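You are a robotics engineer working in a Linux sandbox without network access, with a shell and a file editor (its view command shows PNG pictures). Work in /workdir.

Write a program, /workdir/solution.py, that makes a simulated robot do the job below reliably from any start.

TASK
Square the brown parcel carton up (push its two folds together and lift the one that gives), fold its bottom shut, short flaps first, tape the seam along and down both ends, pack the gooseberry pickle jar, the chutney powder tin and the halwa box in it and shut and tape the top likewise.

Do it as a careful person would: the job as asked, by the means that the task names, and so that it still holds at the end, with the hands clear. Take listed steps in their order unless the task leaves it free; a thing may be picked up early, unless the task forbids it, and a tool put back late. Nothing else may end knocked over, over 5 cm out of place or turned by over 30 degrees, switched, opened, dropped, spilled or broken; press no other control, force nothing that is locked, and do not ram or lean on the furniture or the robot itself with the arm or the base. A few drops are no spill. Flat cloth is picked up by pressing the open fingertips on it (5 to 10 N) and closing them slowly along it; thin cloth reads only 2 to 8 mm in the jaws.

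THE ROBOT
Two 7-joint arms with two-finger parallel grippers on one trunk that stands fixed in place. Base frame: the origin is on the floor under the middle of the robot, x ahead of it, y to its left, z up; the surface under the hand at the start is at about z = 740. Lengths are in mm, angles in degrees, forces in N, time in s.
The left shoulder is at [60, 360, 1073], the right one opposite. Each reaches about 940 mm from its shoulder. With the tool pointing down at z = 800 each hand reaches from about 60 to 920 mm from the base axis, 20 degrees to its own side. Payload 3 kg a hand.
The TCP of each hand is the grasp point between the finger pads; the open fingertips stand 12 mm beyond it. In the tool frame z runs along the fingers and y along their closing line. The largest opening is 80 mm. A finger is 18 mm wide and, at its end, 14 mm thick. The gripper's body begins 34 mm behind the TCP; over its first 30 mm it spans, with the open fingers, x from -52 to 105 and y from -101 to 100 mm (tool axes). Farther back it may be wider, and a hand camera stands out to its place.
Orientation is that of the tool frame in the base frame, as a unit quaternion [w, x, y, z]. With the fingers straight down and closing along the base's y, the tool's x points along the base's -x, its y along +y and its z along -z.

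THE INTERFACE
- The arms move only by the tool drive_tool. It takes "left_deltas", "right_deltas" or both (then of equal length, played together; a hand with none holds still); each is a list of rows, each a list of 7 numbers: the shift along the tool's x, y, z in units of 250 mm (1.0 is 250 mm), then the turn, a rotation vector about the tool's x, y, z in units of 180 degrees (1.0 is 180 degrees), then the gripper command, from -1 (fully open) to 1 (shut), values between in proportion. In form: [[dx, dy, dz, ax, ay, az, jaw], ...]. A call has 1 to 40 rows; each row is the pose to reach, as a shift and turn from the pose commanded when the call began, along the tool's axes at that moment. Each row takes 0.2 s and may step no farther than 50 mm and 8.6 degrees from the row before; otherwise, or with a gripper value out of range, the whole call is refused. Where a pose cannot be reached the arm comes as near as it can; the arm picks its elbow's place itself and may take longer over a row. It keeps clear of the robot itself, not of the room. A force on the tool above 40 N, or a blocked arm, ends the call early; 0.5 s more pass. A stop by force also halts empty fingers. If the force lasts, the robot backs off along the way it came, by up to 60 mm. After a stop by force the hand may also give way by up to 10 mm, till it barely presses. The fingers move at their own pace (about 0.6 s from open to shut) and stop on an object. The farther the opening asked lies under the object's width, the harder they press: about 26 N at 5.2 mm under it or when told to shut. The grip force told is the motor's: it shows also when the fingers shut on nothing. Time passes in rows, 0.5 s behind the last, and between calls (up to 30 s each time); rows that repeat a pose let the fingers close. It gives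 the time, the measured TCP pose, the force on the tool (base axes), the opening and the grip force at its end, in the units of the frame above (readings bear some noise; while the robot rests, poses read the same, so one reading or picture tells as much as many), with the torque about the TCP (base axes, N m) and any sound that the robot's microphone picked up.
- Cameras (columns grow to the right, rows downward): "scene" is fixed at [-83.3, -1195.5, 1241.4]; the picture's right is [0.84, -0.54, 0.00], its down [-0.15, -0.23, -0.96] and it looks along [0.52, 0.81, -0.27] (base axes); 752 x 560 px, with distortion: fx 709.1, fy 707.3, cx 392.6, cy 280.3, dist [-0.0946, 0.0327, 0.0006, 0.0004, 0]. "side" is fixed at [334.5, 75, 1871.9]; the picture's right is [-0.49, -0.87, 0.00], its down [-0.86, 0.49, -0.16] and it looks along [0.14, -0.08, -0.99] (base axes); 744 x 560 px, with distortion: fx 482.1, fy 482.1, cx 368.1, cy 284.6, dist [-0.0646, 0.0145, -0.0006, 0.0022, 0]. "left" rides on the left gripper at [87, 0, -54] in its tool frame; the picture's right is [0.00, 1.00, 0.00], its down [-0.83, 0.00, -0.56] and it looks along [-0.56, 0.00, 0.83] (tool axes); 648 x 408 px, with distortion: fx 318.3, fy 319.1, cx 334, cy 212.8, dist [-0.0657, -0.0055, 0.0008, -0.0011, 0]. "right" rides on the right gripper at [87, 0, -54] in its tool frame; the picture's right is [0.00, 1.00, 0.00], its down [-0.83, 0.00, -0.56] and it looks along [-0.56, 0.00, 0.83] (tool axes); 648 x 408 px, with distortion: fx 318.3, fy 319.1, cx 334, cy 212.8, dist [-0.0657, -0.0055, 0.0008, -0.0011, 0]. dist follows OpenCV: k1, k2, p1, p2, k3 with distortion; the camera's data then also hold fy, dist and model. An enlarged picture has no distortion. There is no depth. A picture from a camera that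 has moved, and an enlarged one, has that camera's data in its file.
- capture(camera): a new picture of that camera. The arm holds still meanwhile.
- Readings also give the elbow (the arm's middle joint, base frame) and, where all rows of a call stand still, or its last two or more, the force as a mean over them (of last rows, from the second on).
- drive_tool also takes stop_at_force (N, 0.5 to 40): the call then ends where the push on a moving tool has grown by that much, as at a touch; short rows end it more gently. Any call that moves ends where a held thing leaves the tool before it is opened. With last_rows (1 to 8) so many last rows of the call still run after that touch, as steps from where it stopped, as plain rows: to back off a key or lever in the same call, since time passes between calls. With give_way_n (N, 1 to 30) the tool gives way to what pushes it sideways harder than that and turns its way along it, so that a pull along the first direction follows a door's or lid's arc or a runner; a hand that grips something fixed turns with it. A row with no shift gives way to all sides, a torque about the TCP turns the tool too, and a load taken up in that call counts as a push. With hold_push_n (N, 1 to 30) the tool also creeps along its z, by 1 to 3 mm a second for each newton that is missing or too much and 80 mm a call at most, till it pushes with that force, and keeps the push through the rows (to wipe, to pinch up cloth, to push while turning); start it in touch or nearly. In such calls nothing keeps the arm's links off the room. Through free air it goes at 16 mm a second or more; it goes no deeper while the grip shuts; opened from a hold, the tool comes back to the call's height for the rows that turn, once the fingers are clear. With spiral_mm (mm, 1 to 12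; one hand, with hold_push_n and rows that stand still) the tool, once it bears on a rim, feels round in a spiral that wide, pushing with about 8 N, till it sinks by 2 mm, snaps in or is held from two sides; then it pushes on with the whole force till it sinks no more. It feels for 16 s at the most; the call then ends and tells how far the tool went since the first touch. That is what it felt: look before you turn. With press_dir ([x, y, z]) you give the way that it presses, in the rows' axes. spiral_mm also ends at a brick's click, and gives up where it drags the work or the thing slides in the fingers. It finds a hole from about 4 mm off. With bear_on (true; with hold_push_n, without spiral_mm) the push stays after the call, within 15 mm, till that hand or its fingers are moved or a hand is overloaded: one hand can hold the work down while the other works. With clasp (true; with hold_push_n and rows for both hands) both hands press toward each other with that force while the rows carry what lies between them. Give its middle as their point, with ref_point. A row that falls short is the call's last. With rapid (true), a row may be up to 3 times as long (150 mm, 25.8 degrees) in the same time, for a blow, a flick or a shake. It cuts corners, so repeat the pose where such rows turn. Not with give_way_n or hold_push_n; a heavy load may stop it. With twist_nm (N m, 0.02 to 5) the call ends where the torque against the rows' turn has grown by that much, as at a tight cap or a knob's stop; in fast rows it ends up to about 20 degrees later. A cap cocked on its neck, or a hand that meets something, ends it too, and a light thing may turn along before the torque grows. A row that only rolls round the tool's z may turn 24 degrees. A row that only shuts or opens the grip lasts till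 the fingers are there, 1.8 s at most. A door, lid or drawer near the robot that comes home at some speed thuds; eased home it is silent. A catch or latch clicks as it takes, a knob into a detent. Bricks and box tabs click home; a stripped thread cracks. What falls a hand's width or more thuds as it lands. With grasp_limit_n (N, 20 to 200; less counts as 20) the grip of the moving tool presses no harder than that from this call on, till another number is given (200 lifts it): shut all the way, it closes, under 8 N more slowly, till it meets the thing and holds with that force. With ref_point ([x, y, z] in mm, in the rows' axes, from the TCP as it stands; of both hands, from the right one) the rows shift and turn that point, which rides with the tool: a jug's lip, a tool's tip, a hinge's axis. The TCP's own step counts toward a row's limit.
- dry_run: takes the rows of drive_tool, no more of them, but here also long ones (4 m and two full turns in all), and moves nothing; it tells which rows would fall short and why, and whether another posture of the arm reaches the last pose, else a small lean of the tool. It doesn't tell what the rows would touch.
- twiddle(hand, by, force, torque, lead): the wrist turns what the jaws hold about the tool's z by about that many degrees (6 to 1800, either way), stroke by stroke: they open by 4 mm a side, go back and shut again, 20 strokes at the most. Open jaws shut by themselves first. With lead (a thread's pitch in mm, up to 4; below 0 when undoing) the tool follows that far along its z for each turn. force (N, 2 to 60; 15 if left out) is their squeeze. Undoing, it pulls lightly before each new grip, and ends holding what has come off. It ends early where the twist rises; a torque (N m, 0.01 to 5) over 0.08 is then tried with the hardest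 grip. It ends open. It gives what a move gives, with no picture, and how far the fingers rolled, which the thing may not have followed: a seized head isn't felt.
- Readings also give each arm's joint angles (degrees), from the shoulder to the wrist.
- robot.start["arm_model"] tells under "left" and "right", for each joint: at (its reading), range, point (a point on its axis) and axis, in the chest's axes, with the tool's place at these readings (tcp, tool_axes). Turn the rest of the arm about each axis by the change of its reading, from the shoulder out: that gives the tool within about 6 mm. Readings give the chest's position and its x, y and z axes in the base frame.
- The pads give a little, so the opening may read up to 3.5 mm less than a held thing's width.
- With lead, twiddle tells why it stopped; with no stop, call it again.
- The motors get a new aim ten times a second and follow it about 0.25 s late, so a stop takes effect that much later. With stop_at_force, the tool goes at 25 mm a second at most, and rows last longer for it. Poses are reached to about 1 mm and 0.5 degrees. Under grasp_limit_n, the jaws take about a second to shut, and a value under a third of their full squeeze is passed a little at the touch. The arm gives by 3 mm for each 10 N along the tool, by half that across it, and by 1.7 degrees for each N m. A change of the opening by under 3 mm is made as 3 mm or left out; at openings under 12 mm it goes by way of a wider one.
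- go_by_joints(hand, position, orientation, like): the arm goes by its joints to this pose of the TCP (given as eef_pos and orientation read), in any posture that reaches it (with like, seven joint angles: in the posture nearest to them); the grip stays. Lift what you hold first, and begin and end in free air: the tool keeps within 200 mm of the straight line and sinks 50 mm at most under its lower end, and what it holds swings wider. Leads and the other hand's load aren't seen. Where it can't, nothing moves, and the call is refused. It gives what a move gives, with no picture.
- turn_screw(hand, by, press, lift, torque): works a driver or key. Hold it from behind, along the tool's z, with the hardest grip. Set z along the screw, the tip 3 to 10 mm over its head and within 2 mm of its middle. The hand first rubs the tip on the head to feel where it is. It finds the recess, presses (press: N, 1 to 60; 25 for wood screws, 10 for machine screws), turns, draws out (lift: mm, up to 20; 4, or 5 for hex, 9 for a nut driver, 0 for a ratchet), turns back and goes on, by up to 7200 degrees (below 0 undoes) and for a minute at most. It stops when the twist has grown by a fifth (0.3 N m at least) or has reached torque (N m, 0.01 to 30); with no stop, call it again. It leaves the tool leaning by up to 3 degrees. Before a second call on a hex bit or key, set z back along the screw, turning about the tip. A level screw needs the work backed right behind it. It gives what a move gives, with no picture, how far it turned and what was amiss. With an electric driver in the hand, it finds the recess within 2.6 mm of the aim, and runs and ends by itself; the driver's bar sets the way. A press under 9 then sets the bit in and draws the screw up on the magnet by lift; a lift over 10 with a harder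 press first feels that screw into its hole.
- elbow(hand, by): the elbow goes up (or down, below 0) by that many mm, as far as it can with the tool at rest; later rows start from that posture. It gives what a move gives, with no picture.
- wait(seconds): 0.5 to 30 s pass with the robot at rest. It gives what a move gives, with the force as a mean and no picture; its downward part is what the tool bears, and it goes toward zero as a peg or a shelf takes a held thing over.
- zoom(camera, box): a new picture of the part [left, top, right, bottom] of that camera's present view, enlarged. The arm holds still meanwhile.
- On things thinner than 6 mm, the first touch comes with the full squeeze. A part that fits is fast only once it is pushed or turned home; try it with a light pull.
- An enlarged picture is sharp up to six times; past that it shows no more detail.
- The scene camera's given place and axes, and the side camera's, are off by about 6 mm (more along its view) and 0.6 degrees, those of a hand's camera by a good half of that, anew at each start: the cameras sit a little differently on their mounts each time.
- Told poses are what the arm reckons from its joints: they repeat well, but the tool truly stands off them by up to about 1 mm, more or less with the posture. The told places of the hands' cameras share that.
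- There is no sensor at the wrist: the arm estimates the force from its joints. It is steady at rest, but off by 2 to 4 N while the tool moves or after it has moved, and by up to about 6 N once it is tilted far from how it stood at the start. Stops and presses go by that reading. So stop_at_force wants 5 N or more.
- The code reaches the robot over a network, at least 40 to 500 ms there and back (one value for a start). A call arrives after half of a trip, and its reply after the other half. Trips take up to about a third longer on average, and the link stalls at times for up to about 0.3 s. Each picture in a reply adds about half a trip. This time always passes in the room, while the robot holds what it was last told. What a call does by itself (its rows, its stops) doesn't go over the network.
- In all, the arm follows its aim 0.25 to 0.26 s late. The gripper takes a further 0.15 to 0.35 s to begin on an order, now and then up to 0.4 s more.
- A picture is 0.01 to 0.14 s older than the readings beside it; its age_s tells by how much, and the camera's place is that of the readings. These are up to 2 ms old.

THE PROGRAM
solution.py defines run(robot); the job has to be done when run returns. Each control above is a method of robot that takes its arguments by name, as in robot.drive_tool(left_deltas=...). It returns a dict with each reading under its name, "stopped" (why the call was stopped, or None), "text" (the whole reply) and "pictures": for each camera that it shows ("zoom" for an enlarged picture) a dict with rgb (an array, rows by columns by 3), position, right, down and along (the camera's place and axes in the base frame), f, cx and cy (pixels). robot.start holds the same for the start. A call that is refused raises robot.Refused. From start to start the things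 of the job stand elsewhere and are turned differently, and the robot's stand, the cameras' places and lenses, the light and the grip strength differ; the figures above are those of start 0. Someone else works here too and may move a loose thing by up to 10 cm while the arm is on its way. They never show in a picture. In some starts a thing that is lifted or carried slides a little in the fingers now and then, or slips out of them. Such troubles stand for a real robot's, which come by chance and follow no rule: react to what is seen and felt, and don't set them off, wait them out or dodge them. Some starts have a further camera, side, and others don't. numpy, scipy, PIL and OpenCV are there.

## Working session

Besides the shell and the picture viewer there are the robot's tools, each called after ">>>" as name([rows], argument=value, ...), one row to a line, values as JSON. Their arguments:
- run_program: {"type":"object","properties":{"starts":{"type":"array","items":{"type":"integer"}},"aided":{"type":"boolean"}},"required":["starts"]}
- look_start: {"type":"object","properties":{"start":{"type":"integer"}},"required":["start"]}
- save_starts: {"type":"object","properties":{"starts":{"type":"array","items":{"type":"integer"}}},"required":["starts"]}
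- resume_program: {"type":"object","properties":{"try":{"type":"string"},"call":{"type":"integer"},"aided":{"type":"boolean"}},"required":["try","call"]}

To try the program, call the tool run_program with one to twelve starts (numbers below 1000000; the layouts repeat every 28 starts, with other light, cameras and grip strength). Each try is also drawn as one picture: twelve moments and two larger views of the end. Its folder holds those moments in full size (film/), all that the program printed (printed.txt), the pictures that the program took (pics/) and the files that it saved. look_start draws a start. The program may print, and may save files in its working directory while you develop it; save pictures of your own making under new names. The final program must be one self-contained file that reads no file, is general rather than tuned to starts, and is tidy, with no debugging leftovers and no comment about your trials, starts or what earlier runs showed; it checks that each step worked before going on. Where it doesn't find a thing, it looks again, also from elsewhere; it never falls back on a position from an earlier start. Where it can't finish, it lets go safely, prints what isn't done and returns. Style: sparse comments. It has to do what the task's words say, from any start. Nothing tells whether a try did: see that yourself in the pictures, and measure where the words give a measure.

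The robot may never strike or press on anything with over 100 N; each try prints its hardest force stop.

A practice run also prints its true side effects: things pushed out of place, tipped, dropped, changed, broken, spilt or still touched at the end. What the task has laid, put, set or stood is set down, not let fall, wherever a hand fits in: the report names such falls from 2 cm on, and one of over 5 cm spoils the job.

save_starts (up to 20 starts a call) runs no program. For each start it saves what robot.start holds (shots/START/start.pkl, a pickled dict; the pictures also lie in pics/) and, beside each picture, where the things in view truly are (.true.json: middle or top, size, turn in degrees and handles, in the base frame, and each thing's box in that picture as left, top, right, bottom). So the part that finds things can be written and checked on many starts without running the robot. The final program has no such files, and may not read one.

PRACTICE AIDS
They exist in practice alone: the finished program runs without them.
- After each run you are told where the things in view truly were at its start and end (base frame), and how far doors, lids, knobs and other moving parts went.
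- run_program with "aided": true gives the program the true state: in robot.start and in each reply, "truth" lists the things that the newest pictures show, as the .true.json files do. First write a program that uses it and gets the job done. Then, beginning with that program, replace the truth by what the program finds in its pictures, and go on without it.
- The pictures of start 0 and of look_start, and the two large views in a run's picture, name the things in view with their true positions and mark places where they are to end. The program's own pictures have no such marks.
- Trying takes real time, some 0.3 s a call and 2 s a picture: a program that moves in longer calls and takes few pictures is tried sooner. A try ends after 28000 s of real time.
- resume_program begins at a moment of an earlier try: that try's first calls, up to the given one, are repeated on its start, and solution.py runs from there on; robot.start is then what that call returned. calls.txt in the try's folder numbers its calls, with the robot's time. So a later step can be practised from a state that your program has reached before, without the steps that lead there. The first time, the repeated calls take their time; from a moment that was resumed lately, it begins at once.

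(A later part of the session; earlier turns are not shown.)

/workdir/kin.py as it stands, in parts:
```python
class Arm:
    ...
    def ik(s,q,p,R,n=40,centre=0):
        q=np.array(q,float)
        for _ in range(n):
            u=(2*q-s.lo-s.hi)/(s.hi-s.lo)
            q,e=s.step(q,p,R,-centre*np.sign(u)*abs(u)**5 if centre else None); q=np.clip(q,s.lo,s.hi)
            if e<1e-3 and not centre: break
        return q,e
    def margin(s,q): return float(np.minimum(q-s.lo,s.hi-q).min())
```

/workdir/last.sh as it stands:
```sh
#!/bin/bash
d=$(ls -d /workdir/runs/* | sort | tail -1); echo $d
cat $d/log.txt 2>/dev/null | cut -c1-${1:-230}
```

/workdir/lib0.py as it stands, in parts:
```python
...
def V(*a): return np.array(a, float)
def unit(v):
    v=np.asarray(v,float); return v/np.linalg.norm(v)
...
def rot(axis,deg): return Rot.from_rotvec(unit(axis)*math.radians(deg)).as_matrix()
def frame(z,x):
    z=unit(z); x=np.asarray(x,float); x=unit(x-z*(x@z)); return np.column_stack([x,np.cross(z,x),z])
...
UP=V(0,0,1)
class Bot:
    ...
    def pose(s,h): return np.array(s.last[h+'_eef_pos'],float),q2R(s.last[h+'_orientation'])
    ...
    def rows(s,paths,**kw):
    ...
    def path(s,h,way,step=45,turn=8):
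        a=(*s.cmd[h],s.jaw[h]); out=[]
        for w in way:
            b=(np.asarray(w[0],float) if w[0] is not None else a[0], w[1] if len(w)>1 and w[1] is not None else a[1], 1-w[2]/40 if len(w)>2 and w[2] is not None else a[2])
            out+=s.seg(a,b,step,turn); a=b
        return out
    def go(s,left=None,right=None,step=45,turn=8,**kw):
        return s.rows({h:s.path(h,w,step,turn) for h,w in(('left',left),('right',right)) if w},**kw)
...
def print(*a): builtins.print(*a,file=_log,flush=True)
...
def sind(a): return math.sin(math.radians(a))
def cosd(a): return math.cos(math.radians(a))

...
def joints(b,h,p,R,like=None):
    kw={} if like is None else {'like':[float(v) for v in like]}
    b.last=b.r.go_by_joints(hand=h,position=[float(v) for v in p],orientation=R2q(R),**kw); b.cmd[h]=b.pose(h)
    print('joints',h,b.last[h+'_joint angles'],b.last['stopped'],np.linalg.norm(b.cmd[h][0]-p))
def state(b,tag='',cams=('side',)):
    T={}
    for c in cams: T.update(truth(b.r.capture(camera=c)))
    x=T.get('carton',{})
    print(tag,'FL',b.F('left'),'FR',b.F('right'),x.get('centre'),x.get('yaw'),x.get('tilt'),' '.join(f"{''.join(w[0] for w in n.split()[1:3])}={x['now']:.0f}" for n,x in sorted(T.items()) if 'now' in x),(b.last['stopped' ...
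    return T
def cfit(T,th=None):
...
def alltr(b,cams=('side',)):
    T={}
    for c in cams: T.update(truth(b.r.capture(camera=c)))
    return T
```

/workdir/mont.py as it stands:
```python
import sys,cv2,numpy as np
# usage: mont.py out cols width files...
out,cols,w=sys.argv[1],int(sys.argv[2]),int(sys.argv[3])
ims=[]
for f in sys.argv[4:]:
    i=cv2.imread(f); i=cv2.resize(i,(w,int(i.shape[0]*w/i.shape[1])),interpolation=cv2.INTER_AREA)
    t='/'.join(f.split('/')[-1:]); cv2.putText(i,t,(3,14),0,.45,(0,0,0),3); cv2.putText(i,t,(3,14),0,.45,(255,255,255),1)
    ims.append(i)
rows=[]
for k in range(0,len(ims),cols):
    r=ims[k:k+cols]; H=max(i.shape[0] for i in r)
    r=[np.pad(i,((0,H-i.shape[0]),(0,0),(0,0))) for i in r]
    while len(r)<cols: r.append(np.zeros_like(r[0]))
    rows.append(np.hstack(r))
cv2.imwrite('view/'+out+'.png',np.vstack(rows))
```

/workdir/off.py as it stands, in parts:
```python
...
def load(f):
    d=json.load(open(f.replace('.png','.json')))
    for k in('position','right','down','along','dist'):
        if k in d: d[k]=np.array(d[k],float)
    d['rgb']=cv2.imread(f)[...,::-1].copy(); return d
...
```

View /workdir/runs/013_start21/film/11_86s.png

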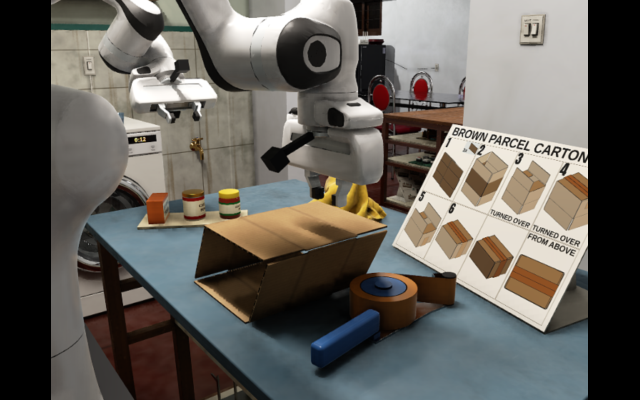

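```bash
cd /workdir; cat > lib1.py <<'EOF'
import pickle
_st=pickle.load(open('/workdir/shots/21/start.pkl','rb'))
ARM={h:Arm(_st,h) for h in('left','right')}
def track(a,q,path,cen=3):
    m=99; Q=[]
    for p,R in path:
        if cen: q,e=a.ik(q,p,R,2,centre=cen)
        q,e=a.ik(q,p,R,15); m=min(m,a.margin(q) if e<3e-3 else -e*100); Q.append(q)
    return m,Q
def cands(a,q0,p,R,n=8):
    rng=np.random.default_rng(0); out=[]
    for i in range(n):
        q,e=a.ik(q0 if i==0 else np.clip(q0+rng.normal(0,45,7),a.lo,a.hi),p,R,50,centre=8)
        q,e=a.ik(q,p,R,20)
        if e<2e-3: out.append(q)
    return out
def plan(b,h,P,n=8):
    a=ARM[h]; q0=np.array(b.last[h+'_joint angles']); k=len(P)//2; res=[]
    for q in cands(a,q0,*P[k],n):
        m1,Q1=track(a,q,P[k:]); m2,Q2=track(a,q,P[:k][::-1]); res.append((min(m1,m2),Q2[-1],Q1[-1]))
    res.sort(key=lambda r:-(min(r[0],25)-.01*abs(r[1]-q0).sum()))
    print('plan',h,round(res[0][0]),res[0][1].round(),res[0][2].round()); return res[0][1]
def qs(b): return f"qL{np.round(b.last['left_joint angles'])} qR{np.round(b.last['right_joint angles'])}"
EOF
cat > cl.py <<'EOF'
def hand_on(P,inw,up,pitch,w=36,n=None):
    R=frame(inw*cosd(pitch)-up*sind(pitch),up)
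    if n is not None:
        y=unit(R[:,1]-inw*(R[:,1]@n)/(inw@n)); z=unit(R[:,2]-y*(R[:,2]@y)); R=np.column_stack([np.cross(y,z),y,z])
    return P-R@V(9,0,12),R
def stand_up(b,o,ex,th0,goal,yaw,uL=55,uR=108,sq=2,pitch=45):
    ez=np.cross(UP,ex); up0=rot(-ex,-20)@UP; o=V(o[0],o[1],743.5)
    def C(th,gap):
        d=ex*cosd(th)+UP*sind(th); n=-ex*sind(th)+UP*cosd(th)
        return hand_on(o-100*ex+uL*d+3.5*n-ex*gap,ex,up0,pitch,n=n),hand_on(o+100*ex+uR*d-3.5*n+ex*gap,-ex,up0,pitch,n=n)
    c0=o+70*UP; L1,R1=C(90,-sq/2)
    def car(t):
        Q=rot(UP,yaw*t)@rot(-ex,90*t); c=c0+(goal-c0)*t; c[2]=np.interp(t,[0,.15,.3,.7,.85,1],[c0[2],858,888,893,885,866])
        return [(c+Q@(p-c0),Q@R) for p,R in(L1,R1)]
    ts=np.linspace(0,1,25)[1:]; pre=C(th0,25)
    for i,h in enumerate(('left','right')):
        hi=(pre[i][0]+UP*150,pre[i][1])
        q=plan(b,h,[hi,pre[i],C(90,0)[i]]+[car(t)[i] for t in ts[::3]]); joints(b,h,*hi,q)
    b.go(left=[(*pre[0],36)],right=[(*pre[1],36)]); print(qs(b))
    b.go(left=[C(th0,3)[0]],right=[C(th0,3)[1]],step=8); state(b,'pre')
    for a,e in((th0,76),(76,90)):
        T=np.linspace(a,e,7)[1:]; g=lambda t:np.interp(t,[th0,90],[0,-sq/2])
        b.rows({h:[(*C(t,g(t))[i],.1) for t in T] for i,h in enumerate(('left','right'))}); state(b,e)
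    for T in(ts[:8],ts[8:16],ts[16:]):
        b.rows({h:[(*car(t)[i],.1) for t in T] for i,h in enumerate(('left','right'))}); state(b,T[-1]); print(qs(b))
        if b.last['stopped']: return
    b.go(**{h:[(b.cmd[h][0]-UP*4,)] for h in('left','right')},step=2); state(b,'down')
    e2=rot(UP,yaw)@ex
    b.go(left=[(b.cmd['left'][0]-e2*20,)],right=[(b.cmd['right'][0]+e2*20,)],step=3); state(b,'open')
    b.go(left=[(b.cmd['left'][0]-e2*50+UP*40,)],right=[(b.cmd['right'][0]+e2*50+UP*40,)]); return state(b,'off')
EOF
cat > exp3.py <<'EOF'
def run(robot):
    b=Bot(robot); T=alltr(b); o,R,th=cfit(T); ex=unit(R[:,0]*V(1,1,0)); print(o,ex,th)
    b.go(right=[(b.cmd['right'][0]+UP*80,)])
    T=stand_up(b,o,ex,th,V(480,-100,0),-25)
    print(cfit(T)); print(list(T))
    b.r.capture(camera='scene')
EOF
cat lib0.py kin.py lib1.py cl.py exp3.py > solution.py
```

```text
(no output)
```

>>> resume_program(try="013_start21", call=46, aided=true)

```text
start 21: the program crashed; ended at 106 s after 17 calls; force stops 1, the hardest at 57 N; side effects: parcel back is still touched; picture: runs/021_start21/film.png
truly, at the start (base frame, mm): brown parcel carton middle [490.0, -10.0, 742.0], turned -90.0 degrees; gooseberry pickle jar middle [606.0, 249.0, 782.0], turned 59.0 degrees; brown parcel carton inside top [445.0, -10.0, 813.0], turned -90.0 degrees; chutney powder tin middle [529.0, 295.0, 783.0], turned 59.0 degrees; halwa box middle [452.0, 341.0, 778.0], turned 59.0 degrees; brown parcel carton back wall middle [490.0, -150.0, 751.0], turned to 178.0 degrees (shut 90.0, open 0.0); brown parcel carton left wall middle [490.0, 20.0, 748.0], turned to 2.0 degrees (shut 90.0, open 0.0); brown parcel carton back bottom flap middle [404.0, -150.0, 751.0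], turned to 0.0 degrees (shut 90.0, open 0.0); brown parcel carton right wall middle [490.0, -180.0, 744.0], turned to 2.0 degrees (shut 90.0, open 0.0); brown parcel carton front bottom flap middle [404.0, -10.0, 742.0], turned to 0.0 degrees (shut 90.0, open 0.0); brown parcel carton back top flap middle [576.0, -150.0, 751.0], turned to 0.0 degrees (shut 90.0, open 0.0); brown parcel carton left bottom flap middle [408.0, 20.0, 748.0], turned to 0.0 degrees (shut 90.0, open 0.0); brown parcel carton front top flap middle [576.0, -10.0, 742.0], turned to 0.0 degrees (shut 90.0, open 0.0); brown parcel carton right bottom flap middle [408.0, -180.0, 744.0], turned to -0.0 degrees (shut 90.0, open 0.0); brown parcel carton left top flap middle [572.0, 20.0, 748.0], turned to 0.0 degrees (shut 90.0, open 0.0); food board middle [529.0, 295.0, 744.0], turned 59.0 degrees
truly, at the end (base frame, mm): brown parcel carton middle [477.0, -134.0, 742.0], turned -94.0 degrees; gooseberry pickle jar middle [606.0, 249.0, 782.0], turned 59.0 degrees; chutney powder tin middle [529.0, 295.0, 783.0], turned 59.0 degrees; halwa box middle [452.0, 341.0, 778.0], turned 59.0 degrees; brown parcel carton back wall middle [475.0, -164.0, 882.0], turned to 102.2 degrees (shut 90.0, open 0.0); brown parcel carton left wall middle [483.0, -47.0, 813.0], turned to 77.8 degrees (shut 90.0, open 0.0); brown parcel carton right wall middle [469.0, -251.0, 812.0], turned to 77.8 degrees (shut 90.0, open 0.0); brown parcel carton left top flap middle [565.0, -53.0, 813.0], turned to 0.0 degrees (shut 90.0, open 0.0); brown parcel carton back top flap middle [561.0, -169.0, 882.0], turned to 0.0 degrees (shut 90.0, open 0.0); brown parcel carton right top flap middle [552.0, -256.0, 812.0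], turned to -0.0 degrees (shut 90.0, open 0.0); brown parcel carton back bottom flap middle [389.0, -158.0, 882.0], turned to 0.0 degrees (shut 90.0, open 0.0); brown parcel carton left bottom flap middle [400.0, -42.0, 813.0], turned to 0.0 degrees (shut 90.0, open 0.0); brown parcel carton right bottom flap middle [387.0, -245.0, 812.0], turned to -0.0 degrees (shut 90.0, open 0.0); blue tape gun middle [520.0, -380.0, 769.0], turned 10.0 degrees; brown parcel carton front top flap middle [563.0, -140.0, 743.0], turned to 1.2 degrees (shut 90.0, open 0.0); brown parcel carton front bottom flap middle [391.0, -129.0, 742.0], turned to 0.7 degrees (shut 90.0, open 0.0)
truly, parts that move: brown parcel carton back wall turns from 90 (shut) to 0 (open) degrees: 178 at the start, 45 to 178 on the way, 102.2 at the end; brown parcel carton left wall turns from 90 (shut) to 0 (open) degrees: 2 at the start, 2 to 135 on the way, 77.8 at the end; brown parcel carton back bottom flap turns from 90 (shut) to 0 (open) degrees: 0 at the start, 0 to 0 on the way, 0 at the end; brown parcel carton right wall turns from 90 (shut) to 0 (open) degrees: 2 at the start, 2 to 135 on the way, 77.8 at the end; brown parcel carton front bottom flap turns from 90 (shut) to 0 (open) degrees: 0 at the start, 0 to 0.7 on the way, 0.7 at the end; brown parcel carton back top flap turns from 90 (shut) to 0 (open) degrees: 0 at the start, 0 to 0 on the way, 0 at the end; brown parcel carton left bottom flap turns from 90 (shut) to 0 (open) degrees: 0 at the start, 0 to 0 on the way, 0 at the end; brown parcel carton front top flap turns from 90 (shut) to 0 (open) degrees: 0 at the start, 0 to 1.2 on the way, 1.2 at the end
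Traceback (most recent call last):
  File "solution.py", line 228, in run
    print(cfit(T)); print(list(T))
          ~~~~^^^
  File "solution.py", line 126, in cfit
    w=[x['now'] if 'back' not in n else 180-x['now'] for n,x in T.items() if 'wall' in n]
                                                                ^^^^^^^
AttributeError: 'NoneType' object has no attribute 'items'
```

```bash
cd /workdir; ./last.sh
```

```text
/workdir/runs/021_start21
[ 489.3 -151.   743.8] [-0. -1. -0.] 62.3
plan left 27 [-67. -40. 100. 132. 106.  59.  39.] [-124.  -65.  128.   79.   78.  129.   92.]
joints left [-67.2, -38.5, 100.9, 131.7, 105.0, 57.8, 38.8] None 0.5956911774214961
plan right 19 [  4. -15. -15. 155.  69.  49.  28.] [  5.  22. -11. 133.  63.  86.  92.]
joints right [4.0, -15.3, -15.5, 154.6, 69.2, 48.4, 28.1] None 0.21340369604319678
qL[-83. -53. 122. 127. 125.  61.  26.] qR[  5.  12. -16. 149.  92.  51.  -1.]
pre FL [1.1 1.8 0.3] FR [-1.5 -0.9  0.1] [489.0, -151.0, 742.0] -90.0 0 bb=0 bt=0 bw=118 fb=0 ft=0 lb=0 lt=0 lw=62 rb=-0 rt=-0 rw=62 
76 FL [1.  1.4 0.8] FR [-0.5 -2.2 -2.4] [489.0, -154.0, 742.0] -91.0 0 bb=0 bt=0 bw=102 fb=0 ft=0 lb=0 lt=0 lw=78 rb=-0 rt=-0 rw=78 
90 FL [ 0.5  3.  -0.4] FR [ 0.3 -1.4  0. ] [489.0, -154.0, 742.0] -91.0 0 bb=0 bt=0 bw=88 fb=0 ft=0 lb=0 lt=0 lw=92 rb=-0 rt=-0 rw=92 
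0.3333333333333333 FL [ 0.8  1.  -0.6] FR [ 0.1  0.  -1. ] [485.0, -148.0, 742.0] -92.0 0 bb=0 bt=0 bw=99 fb=1 ft=0 lb=0 lt=0 lw=81 rb=-0 rt=-0 rw=81 
qL[-92. -44. 116. 122.  95.  79.  58.] qR[ 11.   1. -11. 145.  61.  55.  57.]
0.6666666666666666 FL [-0.1  2.3  0.6] FR [-0.6 -1.1  6.3] [483.0, -147.0, 742.0] -93.0 0 bb=0 bt=0 bw=99 fb=1 ft=0 lb=0 lt=0 lw=81 rb=-0 rt=-0 rw=81 
qL[-111.  -52.  124.  102.   79.  107.   78.] qR[  9.  10. -12. 137.  58.  73.  81.]
1.0 FL [0.6 2.9 3.1] FR [-3.5 -2.6  9.9] [477.0, -134.0, 742.0] -94.0 0 bb=0 bt=0 bw=102 ft=1 lb=0 lt=0 lw=78 rb=-0 rt=-0 rw=78 stopped in row 5 (right hand): the force on the tool passed 
qL[-120.  -58.  128.   89.   76.  120.   86.] qR[  7.  15. -12. 133.  60.  82.  89.]
```

```bash
cd /workdir; cat > cl.py <<'EOF'
HH=('left','right')
def hand_on(P,inw,up,pitch,w=36,n=None):
    R=frame(inw*cosd(pitch)-up*sind(pitch),up)
    if n is not None:
        y=unit(R[:,1]-inw*(R[:,1]@n)/(inw@n)); z=unit(R[:,2]-y*(R[:,2]@y)); R=np.column_stack([np.cross(y,z),y,z])
    return P-R@V(9,0,12),R
def stand_up(b,o,ex,th,goal,yaw,uL=95,uR=100,pitch=(45,35),F=10):
    ez=np.cross(UP,ex); up0=rot(-ex,-20)@UP; o=V(o[0],o[1],743.5)
    d=ex*cosd(th)+UP*sind(th); n=-ex*sind(th)+UP*cosd(th)
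    def C(gap): return hand_on(o-100*ex+uL*d+3.5*n-ex*gap,ex,up0,pitch[0],n=n),hand_on(o+100*ex+uR*d-3.5*n+ex*gap,-ex,up0,pitch[1],n=n)
    c0=o+70*d; L1,R1=C(0)
    def car(t):
        Q=rot(UP,yaw*t)@rot(-ex,90*t); c=c0+(goal-c0)*t; c[2]=np.interp(t,[0,.15,.3,.7,.85,1],[c0[2],850,885,893,887,868])
        return [(c+Q@(p-c0),Q@R) for p,R in(L1,R1)]
    ts=np.linspace(0,1,25)[1:]; pre=C(25)
    for i,h in enumerate(HH):
        hi=(pre[i][0]+UP*150,pre[i][1])
        q=plan(b,h,[hi,pre[i]]+[car(t)[i] for t in ts[::3]]); joints(b,h,*hi,q)
    b.go(left=[(*pre[0],36)],right=[(*pre[1],36)]); print(qs(b))
    b.go(left=[C(0)[0]],right=[C(0)[1]],step=8); state(b,'pre')
    b.rows({h:[(*C(0)[i],.1)]*6 for i,h in enumerate(HH)},clasp=True,hold_push_n=F); print(b.last['text'][:1500]); state(b,'clasp')
    print([b.pose(h)[0]-b.cmd[h][0] for h in HH])
    for T in(ts[:8],ts[8:16],ts[16:]):
        b.rows({h:[(*car(t)[i],.1) for t in T] for i,h in enumerate(HH)},clasp=True,hold_push_n=F); S=state(b,T[-1]); print(qs(b),[b.pose(h)[0]-b.cmd[h][0] for h in HH],b.last['t'])
        print(cfit(S)[0])
        if b.last['stopped'] or cfit(S)[0][2]<780: return
    b.go(**{h:[(b.cmd[h][0]-UP*6,)] for h in HH},step=2); state(b,'down')
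    e2=rot(UP,yaw)@ex
    b.go(left=[(b.cmd['left'][0]-e2*20,)],right=[(b.cmd['right'][0]+e2*20,)],step=3); state(b,'open')
    b.go(left=[(b.cmd['left'][0]-e2*50+UP*40,)],right=[(b.cmd['right'][0]+e2*50+UP*40,)]); return state(b,'off')
EOF
cat > exp3.py <<'EOF'
def run(robot):
    b=Bot(robot); T=alltr(b); o,R,th=cfit(T); ex=unit(R[:,0]*V(1,1,0)); print(o,ex,th)
    b.go(right=[(b.cmd['right'][0]+UP*80,)])
    T=stand_up(b,o,ex,th,V(480,-100,0),-25)
    if T: print(cfit(T)); print(list(T))
    b.r.capture(camera='scene')
EOF
cat lib0.py kin.py lib1.py cl.py exp3.py > solution.py
```

```text
(no output)
```

>>> resume_program(try="013_start21", call=46, aided=true)

```text
start 21: the program ran to its end; ended at 102 s after 12 calls; force stops 0; side effects: parcel right is still touched; parcel back is still touched; parcel back top is still touched; picture: runs/022_start21/film.png
truly, at the start (base frame, mm): brown parcel carton middle [490.0, -10.0, 742.0], turned -90.0 degrees; gooseberry pickle jar middle [606.0, 249.0, 782.0], turned 59.0 degrees; brown parcel carton inside top [445.0, -10.0, 813.0], turned -90.0 degrees; chutney powder tin middle [529.0, 295.0, 783.0], turned 59.0 degrees; halwa box middle [452.0, 341.0, 778.0], turned 59.0 degrees; brown parcel carton back wall middle [490.0, -150.0, 751.0], turned to 178.0 degrees (shut 90.0, open 0.0); brown parcel carton left wall middle [490.0, 20.0, 748.0], turned to 2.0 degrees (shut 90.0, open 0.0); brown parcel carton back bottom flap middle [404.0, -150.0, 751.0], turned to 0.0 degrees (shut 90.0, open 0.0); brown parcel carton right wall middle [490.0, -180.0, 744.0], turned to 2.0 degrees (shut 90.0, open 0.0); brown parcel carton front bottom flap middle [404.0, -10.0, 742.0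], turned to 0.0 degrees (shut 90.0, open 0.0); brown parcel carton back top flap middle [576.0, -150.0, 751.0], turned to 0.0 degrees (shut 90.0, open 0.0); brown parcel carton left bottom flap middle [408.0, 20.0, 748.0], turned to 0.0 degrees (shut 90.0, open 0.0); brown parcel carton front top flap middle [576.0, -10.0, 742.0], turned to 0.0 degrees (shut 90.0, open 0.0); brown parcel carton right bottom flap middle [408.0, -180.0, 744.0], turned to -0.0 degrees (shut 90.0, open 0.0); brown parcel carton left top flap middle [572.0, 20.0, 748.0], turned to 0.0 degrees (shut 90.0, open 0.0); food board middle [529.0, 295.0, 744.0], turned 59.0 degrees
truly, at the end (base frame, mm): brown parcel carton middle [476.0, -138.0, 787.0], turned -102.0 degrees; gooseberry pickle jar middle [606.0, 249.0, 782.0], turned 59.0 degrees; brown parcel carton inside top [440.0, -98.0, 852.0], turned -102.0 degrees; chutney powder tin middle [529.0, 295.0, 783.0], turned 59.0 degrees; halwa box middle [452.0, 341.0, 778.0], turned 59.0 degrees; brown parcel carton right wall middle [456.0, -237.0, 902.0], turned to 54.7 degrees (shut 90.0, open 0.0); brown parcel carton right top flap middle [536.0, -255.0, 901.0], turned to -0.0 degrees (shut 90.0, open 0.0); brown parcel carton back wall middle [473.0, -158.0, 929.0], turned to 125.3 degrees (shut 90.0, open 0.0); brown parcel carton left wall middle [493.0, -59.0, 813.0], turned to 54.7 degrees (shut 90.0, open 0.0); brown parcel carton back top flap middle [558.0, -176.0, 927.0], turned to 0.0 degrees (shut 90.0, open 0.0); brown parcel carton right bottom flap middle [375.0, -220.0, 903.0], turned to 0.0 degrees (shut 90.0, open 0.0); brown parcel carton left top flap middle [574.0, -76.0, 812.0], turned to 0.0 degrees (shut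 90.0, open 0.0); brown parcel carton back bottom flap middle [389.0, -139.0, 930.0], turned to 0.0 degrees (shut 90.0, open 0.0); brown parcel carton left bottom flap middle [413.0, -41.0, 814.0], turned to 0.0 degrees (shut 90.0, open 0.0); brown parcel carton front top flap middle [560.0, -156.0, 786.0], turned to 1.0 degrees (shut 90.0, open 0.0); brown parcel carton front bottom flap middle [391.0, -120.0, 788.0], turned to 0.1 degrees (shut 90.0, open 0.0)
truly, parts that move: brown parcel carton back wall turns from 90 (shut) to 0 (open) degrees: 178 at the start, 117.7 to 178 on the way, 125.3 at the end; brown parcel carton left wall turns from 90 (shut) to 0 (open) degrees: 2 at the start, 2 to 62.3 on the way, 54.7 at the end; brown parcel carton back bottom flap turns from 90 (shut) to 0 (open) degrees: 0 at the start, 0 to 0 on the way, 0 at the end; brown parcel carton right wall turns from 90 (shut) to 0 (open) degrees: 2 at the start, 2 to 62.3 on the way, 54.7 at the end; brown parcel carton front bottom flap turns from 90 (shut) to 0 (open) degrees: 0 at the start, 0 to 0.1 on the way, 0.1 at the end; brown parcel carton back top flap turns from 90 (shut) to 0 (open) degrees: 0 at the start, 0 to 0 on the way, 0 at the end; brown parcel carton left bottom flap turns from 90 (shut) to 0 (open) degrees: 0 at the start, 0 to 0 on the way, 0 at the end; brown parcel carton front top flap turns from 90 (shut) to 0 (open) degrees: 0 at the start, 0 to 1 on the way, 1 at the end
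```

```bash
cd /workdir; ./last.sh 300
```

```text
/workdir/runs/022_start21
[ 489.3 -151.   743.8] [-0. -1. -0.] 62.3
plan left 21 [-62. -47.  93. 130. 106.  65.  46.] [-135.  -76.  130.   55.   90.  138.   98.]
joints left [-62.1, -43.9, 94.1, 130.1, 104.4, 62.4, 45.4] None 0.3122794169164896
plan right 22 [ 10. -10. -26. 152.  73.  59.  20.] [ 13.  14. -19. 144.  72.  77.  94.]
joints right [11.3, -9.9, -27.4, 152.4, 73.2, 59.1, 19.7] None 0.5249158585800857
qL[-77. -54. 115. 127. 123.  63.  33.] qR[ 10.  19. -26. 146.  91.  67.  -4.]
pre FL [-0.4  2.3  1.7] FR [ 0.3 -1.7  0.2] [490.0, -151.0, 742.0] -90.0 0 bb=0 bt=0 bw=118 fb=0 ft=0 lb=0 lt=0 lw=62 rb=-0 rt=-0 rw=62 
SHORT t: 99.0
left_eef_pos: [491.2, -87.5, 832.5]
left_orientation: [-0.165, -0.542, 0.75, -0.342]
left_ft_force: [1.8, 3.3, 0.0]
left_mean force: [0.9, 4.05, 1.41]
left_torque: [-0.23, 0.09, -0.12]
left_grip_width: 35.7
left_grasp_force: 0.0
left_joint angles: [-76.6, -55.9, 116.4, 122.9, 123.4, 60.5, 36.1]
left_elbow: [67.2, 68.0, 1220.0]
right_eef_pos: [486.3, -305.3, 829.6]
right_orientation: [-0.19
t: 99.0
left_eef_pos: [491.2, -87.5, 832.5]
left_orientation: [-0.165, -0.542, 0.75, -0.342]
left_ft_force: [1.8, 3.3, 0.0]
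left_mean force: [0.9, 4.05, 1.41]
left_torque: [-0.23, 0.09, -0.12]
left_grip_width: 35.7
left_grasp_force: 0.0
left_joint angles: [-76.6, -55.9, 116.4, 122.9, 123.4, 60.5, 36.1]
left_elbow: [67.2, 68.0, 1220.0]
right_eef_pos: [486.3, -305.3, 829.6]
right_orientation: [-0.19, 0.611, 0.613, 0.462]
right_ft_force: [0.5, -1.1, 0.1]
right_mean force: [0.6, -2.57, 0.07]
right_torque: [-0.2, -0.03, 0.08]
right_grip_width: 36.1
right_grasp_force: 0.1
right_joint angles: [12.9, 17.9, -22.5, 147.7, 96.0, 63.9, -4.0]
right_elbow: [232.0, -353.1, 1350.1]
left joints allow a turn about the tool's z of: [260.0, -90.0]
right joints allow a turn about the tool's z of: [120.0, -200.0]
chest position: [0.1, 0.2, 1072.9]
chest axes: [[1.0, 0.0, 0.0], [0.0, 1.0, 0.0], [0.0, 0.0, 1.0]]
clasp FL [1.8 3.3 0. ] FR [ 0.5 -1.1  0.1] [490.0, -159.0, 759.0] -90.0 10 bb=0 bt=0 bw=128 ft=0 lb=0 lt=0 lw=52 rb=-0 rt=-0 rw=52 short left
[array([0., 0., 0.]), array([0., 0., 0.])]
SHORT t: 101.4
left_eef_pos: [515.0, -76.5, 909.0]
left_orientation: [-0.362, -0.563, 0.724, -0.165]
left_ft_force: [2.0, 3.3, 0.9]
left_torque: [-0.31, 0.07, 0.0]
left_grip_width: 36.1
left_grasp_force: 0.5
left_joint angles: [-93.3, -50.8, 114.4, 108.6, 93.5, 88.9, 61.1]
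left_elbow: [150.9, 99.0, 1246.0]
right_eef_pos: [477.8, -264.2, 907.8]
right_orientation: [-0.319, 0.75, 0.487, 0.315]
right_ft_for
0.3333333333333333 FL [2.  3.3 0.9] FR [-1.4 -2.1 -1.1] [476.0, -138.0, 787.0] -102.0 27 bb=0 bt=0 bw=125 fb=0 ft=1 lb=0 lt=0 lw=55 rb=0 rt=-0 rw=55 short left
qL[-93. -51. 114. 109.  94.  89.  61.] qR[ 18.   1. -20. 150.  78.  54.  48.] [array([0., 0., 0.]), array([0., 0., 0.])] 101.4
[ 475.8 -137.4  788.4]
```

```bash
cd /workdir; cat > cl.py <<'EOF'
HH=('left','right')
def hand_on(P,inw,up,pitch,n=None):
    R=frame(inw*cosd(pitch)-up*sind(pitch),up)
    if n is not None:
        y=unit(R[:,1]-inw*(R[:,1]@n)/(inw@n)); z=unit(R[:,2]-y*(R[:,2]@y)); R=np.column_stack([np.cross(y,z),y,z])
    return P-R@V(9,0,12),R
def stand_up(b,o,ex,th0,goal,yaw,pitch=(45,40),sq=5.5,w=56):
    ez=np.cross(UP,ex); up0=rot(-ex,-20)@UP; o=V(o[0],o[1],743.5); j=1-w/40
    def C(th,gap,uL=78,uR=112):
        d=ex*cosd(th)+UP*sind(th); n=-ex*sind(th)+UP*cosd(th)
        return hand_on(o-100*ex+uL*d+3.5*n-ex*gap,ex,up0,pitch[0],n),hand_on(o+100*ex+uR*d-3.5*n+ex*gap,-ex,up0,pitch[1],n)
    c0=o+70*UP; L1,R1=C(90,-sq/2,78,92)
    def car(t):
        Q=rot(UP,yaw*t)@rot(-ex,90*t); c=c0+(goal-c0)*t; c[2]=np.interp(t,[0,.15,.3,.7,.85,1],[c0[2],850,885,893,887,868])
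        return [(c+Q@(p-c0),Q@R) for p,R in(L1,R1)]
    ts=np.linspace(0,1,25)[1:]; pre=C(th0,25)
    for i,h in enumerate(HH):
        hi=(pre[i][0]+UP*150,pre[i][1])
        q=plan(b,h,[hi,pre[i]]+[car(t)[i] for t in ts[::3]]); joints(b,h,*hi,q)
    b.go(left=[(*pre[0],w)],right=[(*pre[1],w)]); print(qs(b))
    b.go(left=[C(th0,2)[0]],right=[C(th0,2)[1]],step=8); state(b,'pre')
    T=np.linspace(th0,90,12)[1:]
    b.rows({h:[(*C(t,0)[i],j) for t in T] for i,h in enumerate(HH)}); state(b,90)
    b.rows({h:[(*C(90,g,78,u)[i],j) for g,u in((0,105),(-.3,98),(-.8,92),(-1.8,92),(-sq/2,92),(-sq/2,92),(-sq/2,92))] for i,h in enumerate(HH)}); state(b,'sq')
    for T in(ts[:8],ts[8:16],ts[16:]):
        b.rows({h:[(*car(t)[i],j) for t in T] for i,h in enumerate(HH)}); S=state(b,T[-1]); print(qs(b),b.last['t'])
        o2,R2,th=cfit(S); print(o2+70*R2[:,2],R2.T.round(2).tolist())
        if b.last['stopped'] or o2[2]<790: return
    b.go(**{h:[(b.cmd[h][0]-UP*6,)] for h in HH},step=2); state(b,'down')
    e2=rot(UP,yaw)@ex
    b.go(left=[(b.cmd['left'][0]-e2*20,)],right=[(b.cmd['right'][0]+e2*20,)],step=3); state(b,'open')
    b.go(left=[(b.cmd['left'][0]-e2*50+UP*40,)],right=[(b.cmd['right'][0]+e2*50+UP*40,)]); return state(b,'off')
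EOF
cat lib0.py kin.py lib1.py cl.py exp3.py > solution.py
```

```text
(no output)
```

>>> resume_program(try="013_start21", call=46, aided=true)

```text
start 21: the program ran to its end; ended at 105 s after 14 calls; force stops 0; side effects: none; picture: runs/023_start21/film.png
truly, at the start (base frame, mm): brown parcel carton middle [490.0, -10.0, 742.0], turned -90.0 degrees; gooseberry pickle jar middle [606.0, 249.0, 782.0], turned 59.0 degrees; brown parcel carton inside top [445.0, -10.0, 813.0], turned -90.0 degrees; chutney powder tin middle [529.0, 295.0, 783.0], turned 59.0 degrees; halwa box middle [452.0, 341.0, 778.0], turned 59.0 degrees; brown parcel carton back wall middle [490.0, -150.0, 751.0], turned to 178.0 degrees (shut 90.0, open 0.0); brown parcel carton left wall middle [490.0, 20.0, 748.0], turned to 2.0 degrees (shut 90.0, open 0.0); brown parcel carton back bottom flap middle [404.0, -150.0, 751.0], turned to 0.0 degrees (shut 90.0, open 0.0); brown parcel carton right wall middle [490.0, -180.0, 744.0], turned to 2.0 degrees (shut 90.0, open 0.0); brown parcel carton front bottom flap middle [404.0, -10.0, 742.0], turned to 0.0 degrees (shut 90.0, open 0.0); brown parcel carton back top flap middle [576.0, -150.0, 751.0], turned to 0.0 degrees (shut 90.0, open 0.0); brown parcel carton left bottom flap middle [408.0, 20.0, 748.0], turned to 0.0 degrees (shut 90.0, open 0.0); brown parcel carton front top flap middle [576.0, -10.0, 742.0], turned to 0.0 degrees (shut 90.0, open 0.0); brown parcel carton right bottom flap middle [408.0, -180.0, 744.0], turned to -0.0 degrees (shut 90.0, open 0.0); brown parcel carton left top flap middle [572.0, 20.0, 748.0], turned to 0.0 degrees (shut 90.0, open 0.0); food board middle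 [529.0, 295.0, 744.0], turned 59.0 degrees
truly, at the end (base frame, mm): brown parcel carton middle [482.0, -110.0, 742.0], turned -98.0 degrees; gooseberry pickle jar middle [606.0, 249.0, 782.0], turned 59.0 degrees; brown parcel carton inside top [438.0, -104.0, 813.0], turned -98.0 degrees; chutney powder tin middle [529.0, 295.0, 783.0], turned 59.0 degrees; halwa box middle [452.0, 341.0, 778.0], turned 59.0 degrees; brown parcel carton left wall middle [494.0, -29.0, 811.0], turned to 73.4 degrees (shut 90.0, open 0.0); brown parcel carton right wall middle [465.0, -230.0, 810.0], turned to 73.4 degrees (shut 90.0, open 0.0); brown parcel carton back wall middle [477.0, -149.0, 880.0], turned to 106.6 degrees (shut 90.0, open 0.0); brown parcel carton left top flap middle [575.0, -40.0, 811.0], turned to 0.0 degrees (shut 90.0, open 0.0); brown parcel carton right top flap middle [547.0, -242.0, 810.0], turned to -0.0 degrees (shut 90.0, open 0.0); brown parcel carton back top flap middle [562.0, -161.0, 880.0], turned to 0.0 degrees (shut 90.0, open 0.0); brown parcel carton left bottom flap middle [412.0, -17.0, 811.0], turned to 0.0 degrees (shut 90.0, open 0.0); brown parcel carton right bottom flap middle [383.0, -219.0, 810.0], turned to -0.0 degrees (shut 90.0, open 0.0); brown parcel carton back bottom flap middle [391.0, -137.0, 880.0], turned to 0.0 degrees (shut 90.0, open 0.0); brown parcel carton front top flap middle [568.0, -122.0, 742.0], turned to 0.0 degrees (shut 90.0, open 0.0); blue tape gun middle [520.0, -380.0, 769.0], turned 10.0 degrees
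truly, parts that move: brown parcel carton back wall turns from 90 (shut) to 0 (open) degrees: 178 at the start, 99.2 to 178 on the way, 106.6 at the end; brown parcel carton left wall turns from 90 (shut) to 0 (open) degrees: 2 at the start, 2 to 80.8 on the way, 73.4 at the end; brown parcel carton back bottom flap turns from 90 (shut) to 0 (open) degrees: 0 at the start, 0 to 0 on the way, 0 at the end; brown parcel carton right wall turns from 90 (shut) to 0 (open) degrees: 2 at the start, 2 to 80.8 on the way, 73.4 at the end; brown parcel carton front bottom flap turns from 90 (shut) to 0 (open) degrees: 0 at the start, 0 to 0 on the way, 0 at the end; brown parcel carton back top flap turns from 90 (shut) to 0 (open) degrees: 0 at the start, 0 to 0 on the way, 0 at the end; brown parcel carton left bottom flap turns from 90 (shut) to 0 (open) degrees: 0 at the start, 0 to 0 on the way, 0 at the end; brown parcel carton front top flap turns from 90 (shut) to 0 (open) degrees: 0 at the start, 0 to 0 on the way, 0 at the end
```

```bash
cd /workdir; ./last.sh 300
```

```text
/workdir/runs/023_start21
[ 489.3 -151.   743.8] [-0. -1. -0.] 62.3
plan left 23 [-63. -46.  95. 131. 107.  64.  44.] [-127.  -69.  126.   72.   83.  132.   96.]
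joints left [-63.8, -43.5, 96.1, 130.9, 105.5, 62.0, 43.0] None 0.6623864170823802
plan right 21 [  2. -13. -17. 153.  71.  55.  25.] [  6.  20. -11. 138.  68.  84.  89.]
joints right [1.8, -13.4, -16.4, 153.3, 70.7, 54.9, 24.6] None 0.29658637404951965
qL[-78. -55. 117. 127. 124.  63.  31.] qR[  2.  14. -16. 148.  90.  58.  -2.]
pre FL [ 1.5  2.3 -0.2] FR [ 0.2 -0.4  1.3] [489.0, -151.0, 742.0] -90.0 0 bb=0 bt=0 bw=118 fb=0 ft=0 lb=0 lt=0 lw=62 rb=-0 rt=-0 rw=62 
90 FL [1.6 1.3 0.3] FR [-0.5 -1.7  0.1] [490.0, -148.0, 754.0] -90.0 7 bb=0 bt=0 bw=99 fb=0 lb=0 lt=0 lw=81 rb=-0 rt=-0 rw=81 
sq FL [-0.5  2.8  0.7] FR [-0.2 -2.2 -0.7] [493.0, -145.0, 762.0] -88.0 12 bb=0 bw=108 fb=0 ft=0 lb=0 lt=0 lw=72 rb=-0 rt=-0 rw=72 
0.3333333333333333 FL [0.1 3.6 1.1] FR [-2.1 -1.  -1.6] [482.0, -109.0, 744.0] -98.0 1 bb=0 bt=0 bw=104 ft=0 lb=0 lt=0 lw=76 rb=-0 rt=-0 rw=76 
qL[-90. -46. 112. 121.  95.  82.  60.] qR[ 10.   4. -11. 146.  68.  58.  50.] 104.4
[ 482.5 -106.9  816.2] [[-0.14, -0.99, 0.02], [0.99, -0.14, -0.0], [0.0, 0.02, 1.0]]
```

```bash
cd /workdir; python3 - <<'EOF'
s=open('cl.py').read()
s=s.replace("uL=78,uR=112","uL=60,uR=120").replace("C(90,-sq/2,78,92)","C(90,-sq/2,60,74)")
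s=s.replace("""    b.rows({h:[(*C(90,g,78,u)[i],j) for g,u in((0,105),(-.3,98),(-.8,92),(-1.8,92),(-sq/2,92),(-sq/2,92),(-sq/2,92))] for i,h in enumerate(HH)}); state(b,'sq')
""","""    for U in((114,108,102),(96,90,84),(78,74,74,74,74)):
        b.rows({h:[(*C(90,-np.interp(u,[74,80,90,105,120],[sq,3.5,2,1,0])/2,60,u)[i],j) for u in U] for i,h in enumerate(HH)}); state(b,U)
""").replace("sq=5.5,w=56","sq=6,w=56")
open('cl.py','w').write(s)
EOF
cat lib0.py kin.py lib1.py cl.py exp3.py > solution.py
```

```text
(no output)
```

>>> resume_program(try="013_start21", call=46, aided=true)

```text
start 21: the program ran to its end; ended at 106 s after 18 calls; force stops 0; side effects: parcel right is still touched; parcel left is still touched; picture: runs/024_start21/film.png
truly, at the start (base frame, mm): brown parcel carton middle [490.0, -10.0, 742.0], turned -90.0 degrees; gooseberry pickle jar middle [606.0, 249.0, 782.0], turned 59.0 degrees; brown parcel carton inside top [445.0, -10.0, 813.0], turned -90.0 degrees; chutney powder tin middle [529.0, 295.0, 783.0], turned 59.0 degrees; halwa box middle [452.0, 341.0, 778.0], turned 59.0 degrees; brown parcel carton back wall middle [490.0, -150.0, 751.0], turned to 178.0 degrees (shut 90.0, open 0.0); brown parcel carton left wall middle [490.0, 20.0, 748.0], turned to 2.0 degrees (shut 90.0, open 0.0); brown parcel carton back bottom flap middle [404.0, -150.0, 751.0], turned to 0.0 degrees (shut 90.0, open 0.0); brown parcel carton right wall middle [490.0, -180.0, 744.0], turned to 2.0 degrees (shut 90.0, open 0.0); brown parcel carton front bottom flap middle [404.0, -10.0, 742.0], turned to 0.0 degrees (shut 90.0, open 0.0); brown parcel carton back top flap middle [576.0, -150.0, 751.0], turned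 to 0.0 degrees (shut 90.0, open 0.0); brown parcel carton left bottom flap middle [408.0, 20.0, 748.0], turned to 0.0 degrees (shut 90.0, open 0.0); brown parcel carton front top flap middle [576.0, -10.0, 742.0], turned to 0.0 degrees (shut 90.0, open 0.0); brown parcel carton right bottom flap middle [408.0, -180.0, 744.0], turned to -0.0 degrees (shut 90.0, open 0.0); brown parcel carton left top flap middle [572.0, 20.0, 748.0], turned to 0.0 degrees (shut 90.0, open 0.0); food board middle [529.0, 295.0, 744.0], turned 59.0 degrees
truly, at the end (base frame, mm): brown parcel carton middle [491.0, -153.0, 742.0], turned -96.0 degrees; gooseberry pickle jar middle [606.0, 249.0, 782.0], turned 59.0 degrees; brown parcel carton inside top [446.0, -148.0, 814.0], turned -96.0 degrees; chutney powder tin middle [529.0, 295.0, 783.0], turned 59.0 degrees; halwa box middle [452.0, 341.0, 778.0], turned 59.0 degrees; brown parcel carton left wall middle [503.0, -43.0, 813.0], turned to 97.4 degrees (shut 90.0, open 0.0); brown parcel carton right wall middle [480.0, -245.0, 814.0], turned to 97.4 degrees (shut 90.0, open 0.0); brown parcel carton left bottom flap middle [421.0, -33.0, 813.0], turned to 0.0 degrees (shut 90.0, open 0.0); brown parcel carton right bottom flap middle [398.0, -236.0, 813.0], turned to -0.0 degrees (shut 90.0, open 0.0); brown parcel carton left top flap middle [585.0, -52.0, 813.0], turned to 0.0 degrees (shut 90.0, open 0.0); brown parcel carton back wall middle [492.0, -135.0, 885.0], turned to 82.6 degrees (shut 90.0, open 0.0); brown parcel carton right top flap middle [562.0, -254.0, 814.0], turned to -0.0 degrees (shut 90.0, open 0.0); brown parcel carton back bottom flap middle [406.0, -125.0, 884.0], turned to 0.0 degrees (shut 90.0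, open 0.0); brown parcel carton back top flap middle [578.0, -144.0, 885.0], turned to 0.0 degrees (shut 90.0, open 0.0); blue tape gun middle [520.0, -380.0, 769.0], turned 10.0 degrees; brown parcel carton front bottom flap middle [405.0, -143.0, 742.0], turned to 0.0 degrees (shut 90.0, open 0.0)
truly, parts that move: brown parcel carton back wall turns from 90 (shut) to 0 (open) degrees: 178 at the start, 82.6 to 178 on the way, 82.6 at the end; brown parcel carton left wall turns from 90 (shut) to 0 (open) degrees: 2 at the start, 2 to 97.4 on the way, 97.4 at the end; brown parcel carton back bottom flap turns from 90 (shut) to 0 (open) degrees: 0 at the start, 0 to 0 on the way, 0 at the end; brown parcel carton right wall turns from 90 (shut) to 0 (open) degrees: 2 at the start, 2 to 97.4 on the way, 97.4 at the end; brown parcel carton front bottom flap turns from 90 (shut) to 0 (open) degrees: 0 at the start, 0 to 0 on the way, 0 at the end; brown parcel carton back top flap turns from 90 (shut) to 0 (open) degrees: 0 at the start, 0 to 0 on the way, 0 at the end; brown parcel carton left bottom flap turns from 90 (shut) to 0 (open) degrees: 0 at the start, 0 to 0 on the way, 0 at the end; brown parcel carton front top flap turns from 90 (shut) to 0 (open) degrees: 0 at the start, 0 to 0 on the way, 0 at the end
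```

```bash
cd /workdir; ./last.sh 300
```

```text
/workdir/runs/024_start21
[ 489.3 -151.   743.8] [-0. -1. -0.] 62.3
plan left 26 [-65. -45.  97. 132. 108.  63.  41.] [-124.  -67.  126.   78.   81.  131.   93.]
joints left [-65.5, -43.1, 98.3, 131.6, 106.9, 61.4, 40.9] None 0.973873444614718
plan right 21 [  2. -14. -17. 153.  69.  55.  26.] [  7.  18. -11. 141.  69.  83.  88.]
joints right [2.0, -14.4, -17.1, 153.1, 69.3, 55.2, 26.1] None 0.6212378539347682
qL[-81. -56. 119. 127. 126.  64.  28.] qR[  3.  12. -17. 149.  88.  58.  -1.]
pre FL [2.1 1.9 1.6] FR [-0.4 -0.9 -0.5] [489.0, -151.0, 742.0] -90.0 0 bb=0 bt=0 bw=118 fb=0 ft=0 lb=0 lt=0 lw=62 rb=-0 rt=-0 rw=62 
90 FL [1.4 0.3 0.6] FR [-0.7 -1.4  0.5] [489.0, -151.0, 742.0] -91.0 0 bb=0 bt=0 bw=90 fb=0 lb=0 lt=0 lw=90 rb=-0 rt=-0 rw=90 
(114, 108, 102) FL [0.3 3.3 1.9] FR [-0.9 -1.6  2. ] [489.0, -151.0, 742.0] -91.0 0 bb=0 bt=0 bw=90 fb=0 ft=0 lb=0 lt=0 lw=90 rb=-0 rt=-0 rw=90 
(96, 90, 84) FL [0.6 5.  0.3] FR [ 0.2 -2.5  0.6] [489.0, -153.0, 742.0] -91.0 0 bb=0 bt=0 bw=88 fb=0 ft=0 lb=0 lt=0 lw=92 rb=-0 rt=-0 rw=92 
(78, 74, 74, 74, 74) FL [ 1.3  7.7 -0.5] FR [-0.3 -5.6  1.8] [488.0, -154.0, 742.0] -91.0 0 bb=0 bt=0 bw=87 fb=0 ft=0 lb=0 lt=0 lw=93 rb=-0 rt=-0 rw=93 
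0.3333333333333333 FL [2.6 5.1 0.3] FR [ 1.3 -3.7 -0.3] [490.0, -153.0, 742.0] -96.0 0 bb=0 bt=0 bw=83 fb=0 lb=0 lt=0 lw=97 rb=-0 rt=-0 rw=97 
qL[-90. -46. 114. 122.  96.  81.  58.] qR[ 10.   5. -11. 147.  70.  57.  46.] 105.7
[ 490.3 -152.6  813.8] [[-0.11, -0.99, 0.0], [0.99, -0.11, -0.0], [0.0, 0.0, 1.0]]
```

```bash
cd /workdir; ls runs/024_start21/film runs/024_start21/pics; cat runs/024_start21/calls.txt | tail -20; python3 mont.py a 2 800 runs/024_start21/film/1[01]*
```

```text
runs/024_start21/film:
00_86s.png
01_86s.png
02_93s.png
03_93s.png
04_99s.png
05_99s.png
06_106s.png
07_106s.png
08_106s.png
09_106s.png
10_106s.png
11_106s.png

runs/024_start21/pics:
059_side.json
059_side.png
060_side.json
060_side.png
067_side.json
067_side.png
070_side.json
070_side.png
072_side.json
072_side.png
074_side.json
074_side.png
076_side.json
076_side.png
079_side.json
079_side.png
080_scene.json
080_scene.png
45 85.8 s drive_tool
46 85.9 s capture
47 86.0 s capture
48 87.1 s drive_tool
49 89.9 s go_by_joints
50 92.7 s go_by_joints
51 94.1 s drive_tool
52 96.0 s drive_tool
53 96.1 s capture
54 98.9 s drive_tool
55 99.0 s capture
56 100.2 s drive_tool
57 100.3 s capture
58 101.6 s drive_tool
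59 101.7 s capture
60 103.3 s drive_tool
61 103.4 s capture
62 105.7 s drive_tool
63 105.7 s capture
64 105.9 s capture
```

View /workdir/view/a.png

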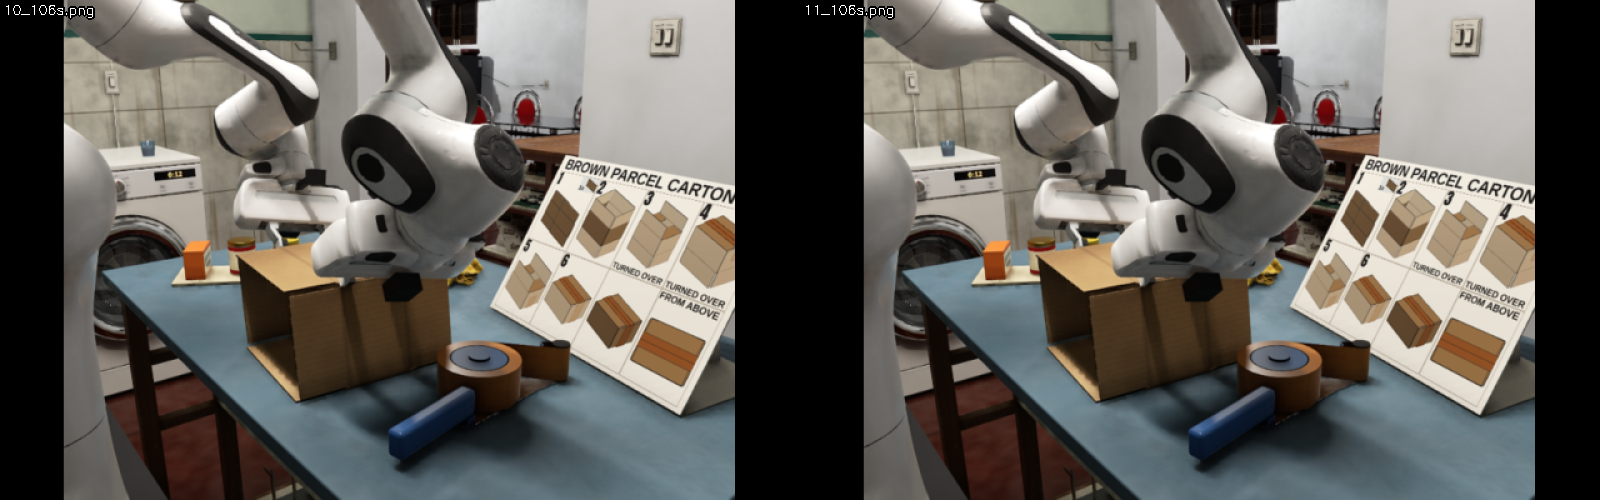

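```bash
cd /workdir; cat > exp3.py <<'EOF'
def run(robot):
    b=Bot(robot); ex=V(0,-1,0)
    def mv(dz,sq,step=4):
        b.rows({h:(lambda p:p+[p[-1]]*2)(b.path(h,[(b.cmd[h][0]+UP*dz+g*ex*sq/2,)],step)) for h,g in(('left',1),('right',-1))})
        print(b.last['left_mean force'],b.last['right_mean force'],b.pose('left')[0],b.pose('right')[0]); return cfit(state(b,(dz,sq)))[0][2]
    mv(0,3)
    for k in range(4):
        z=mv(12,0)
        if z>750: 
            mv(30,0,15); b.last=b.r.wait(seconds=4); state(b,'wait'); break
        mv(-12,0); mv(0,3)
EOF
cat lib0.py kin.py lib1.py cl.py exp3.py > solution.py
```

```text
(no output)
```

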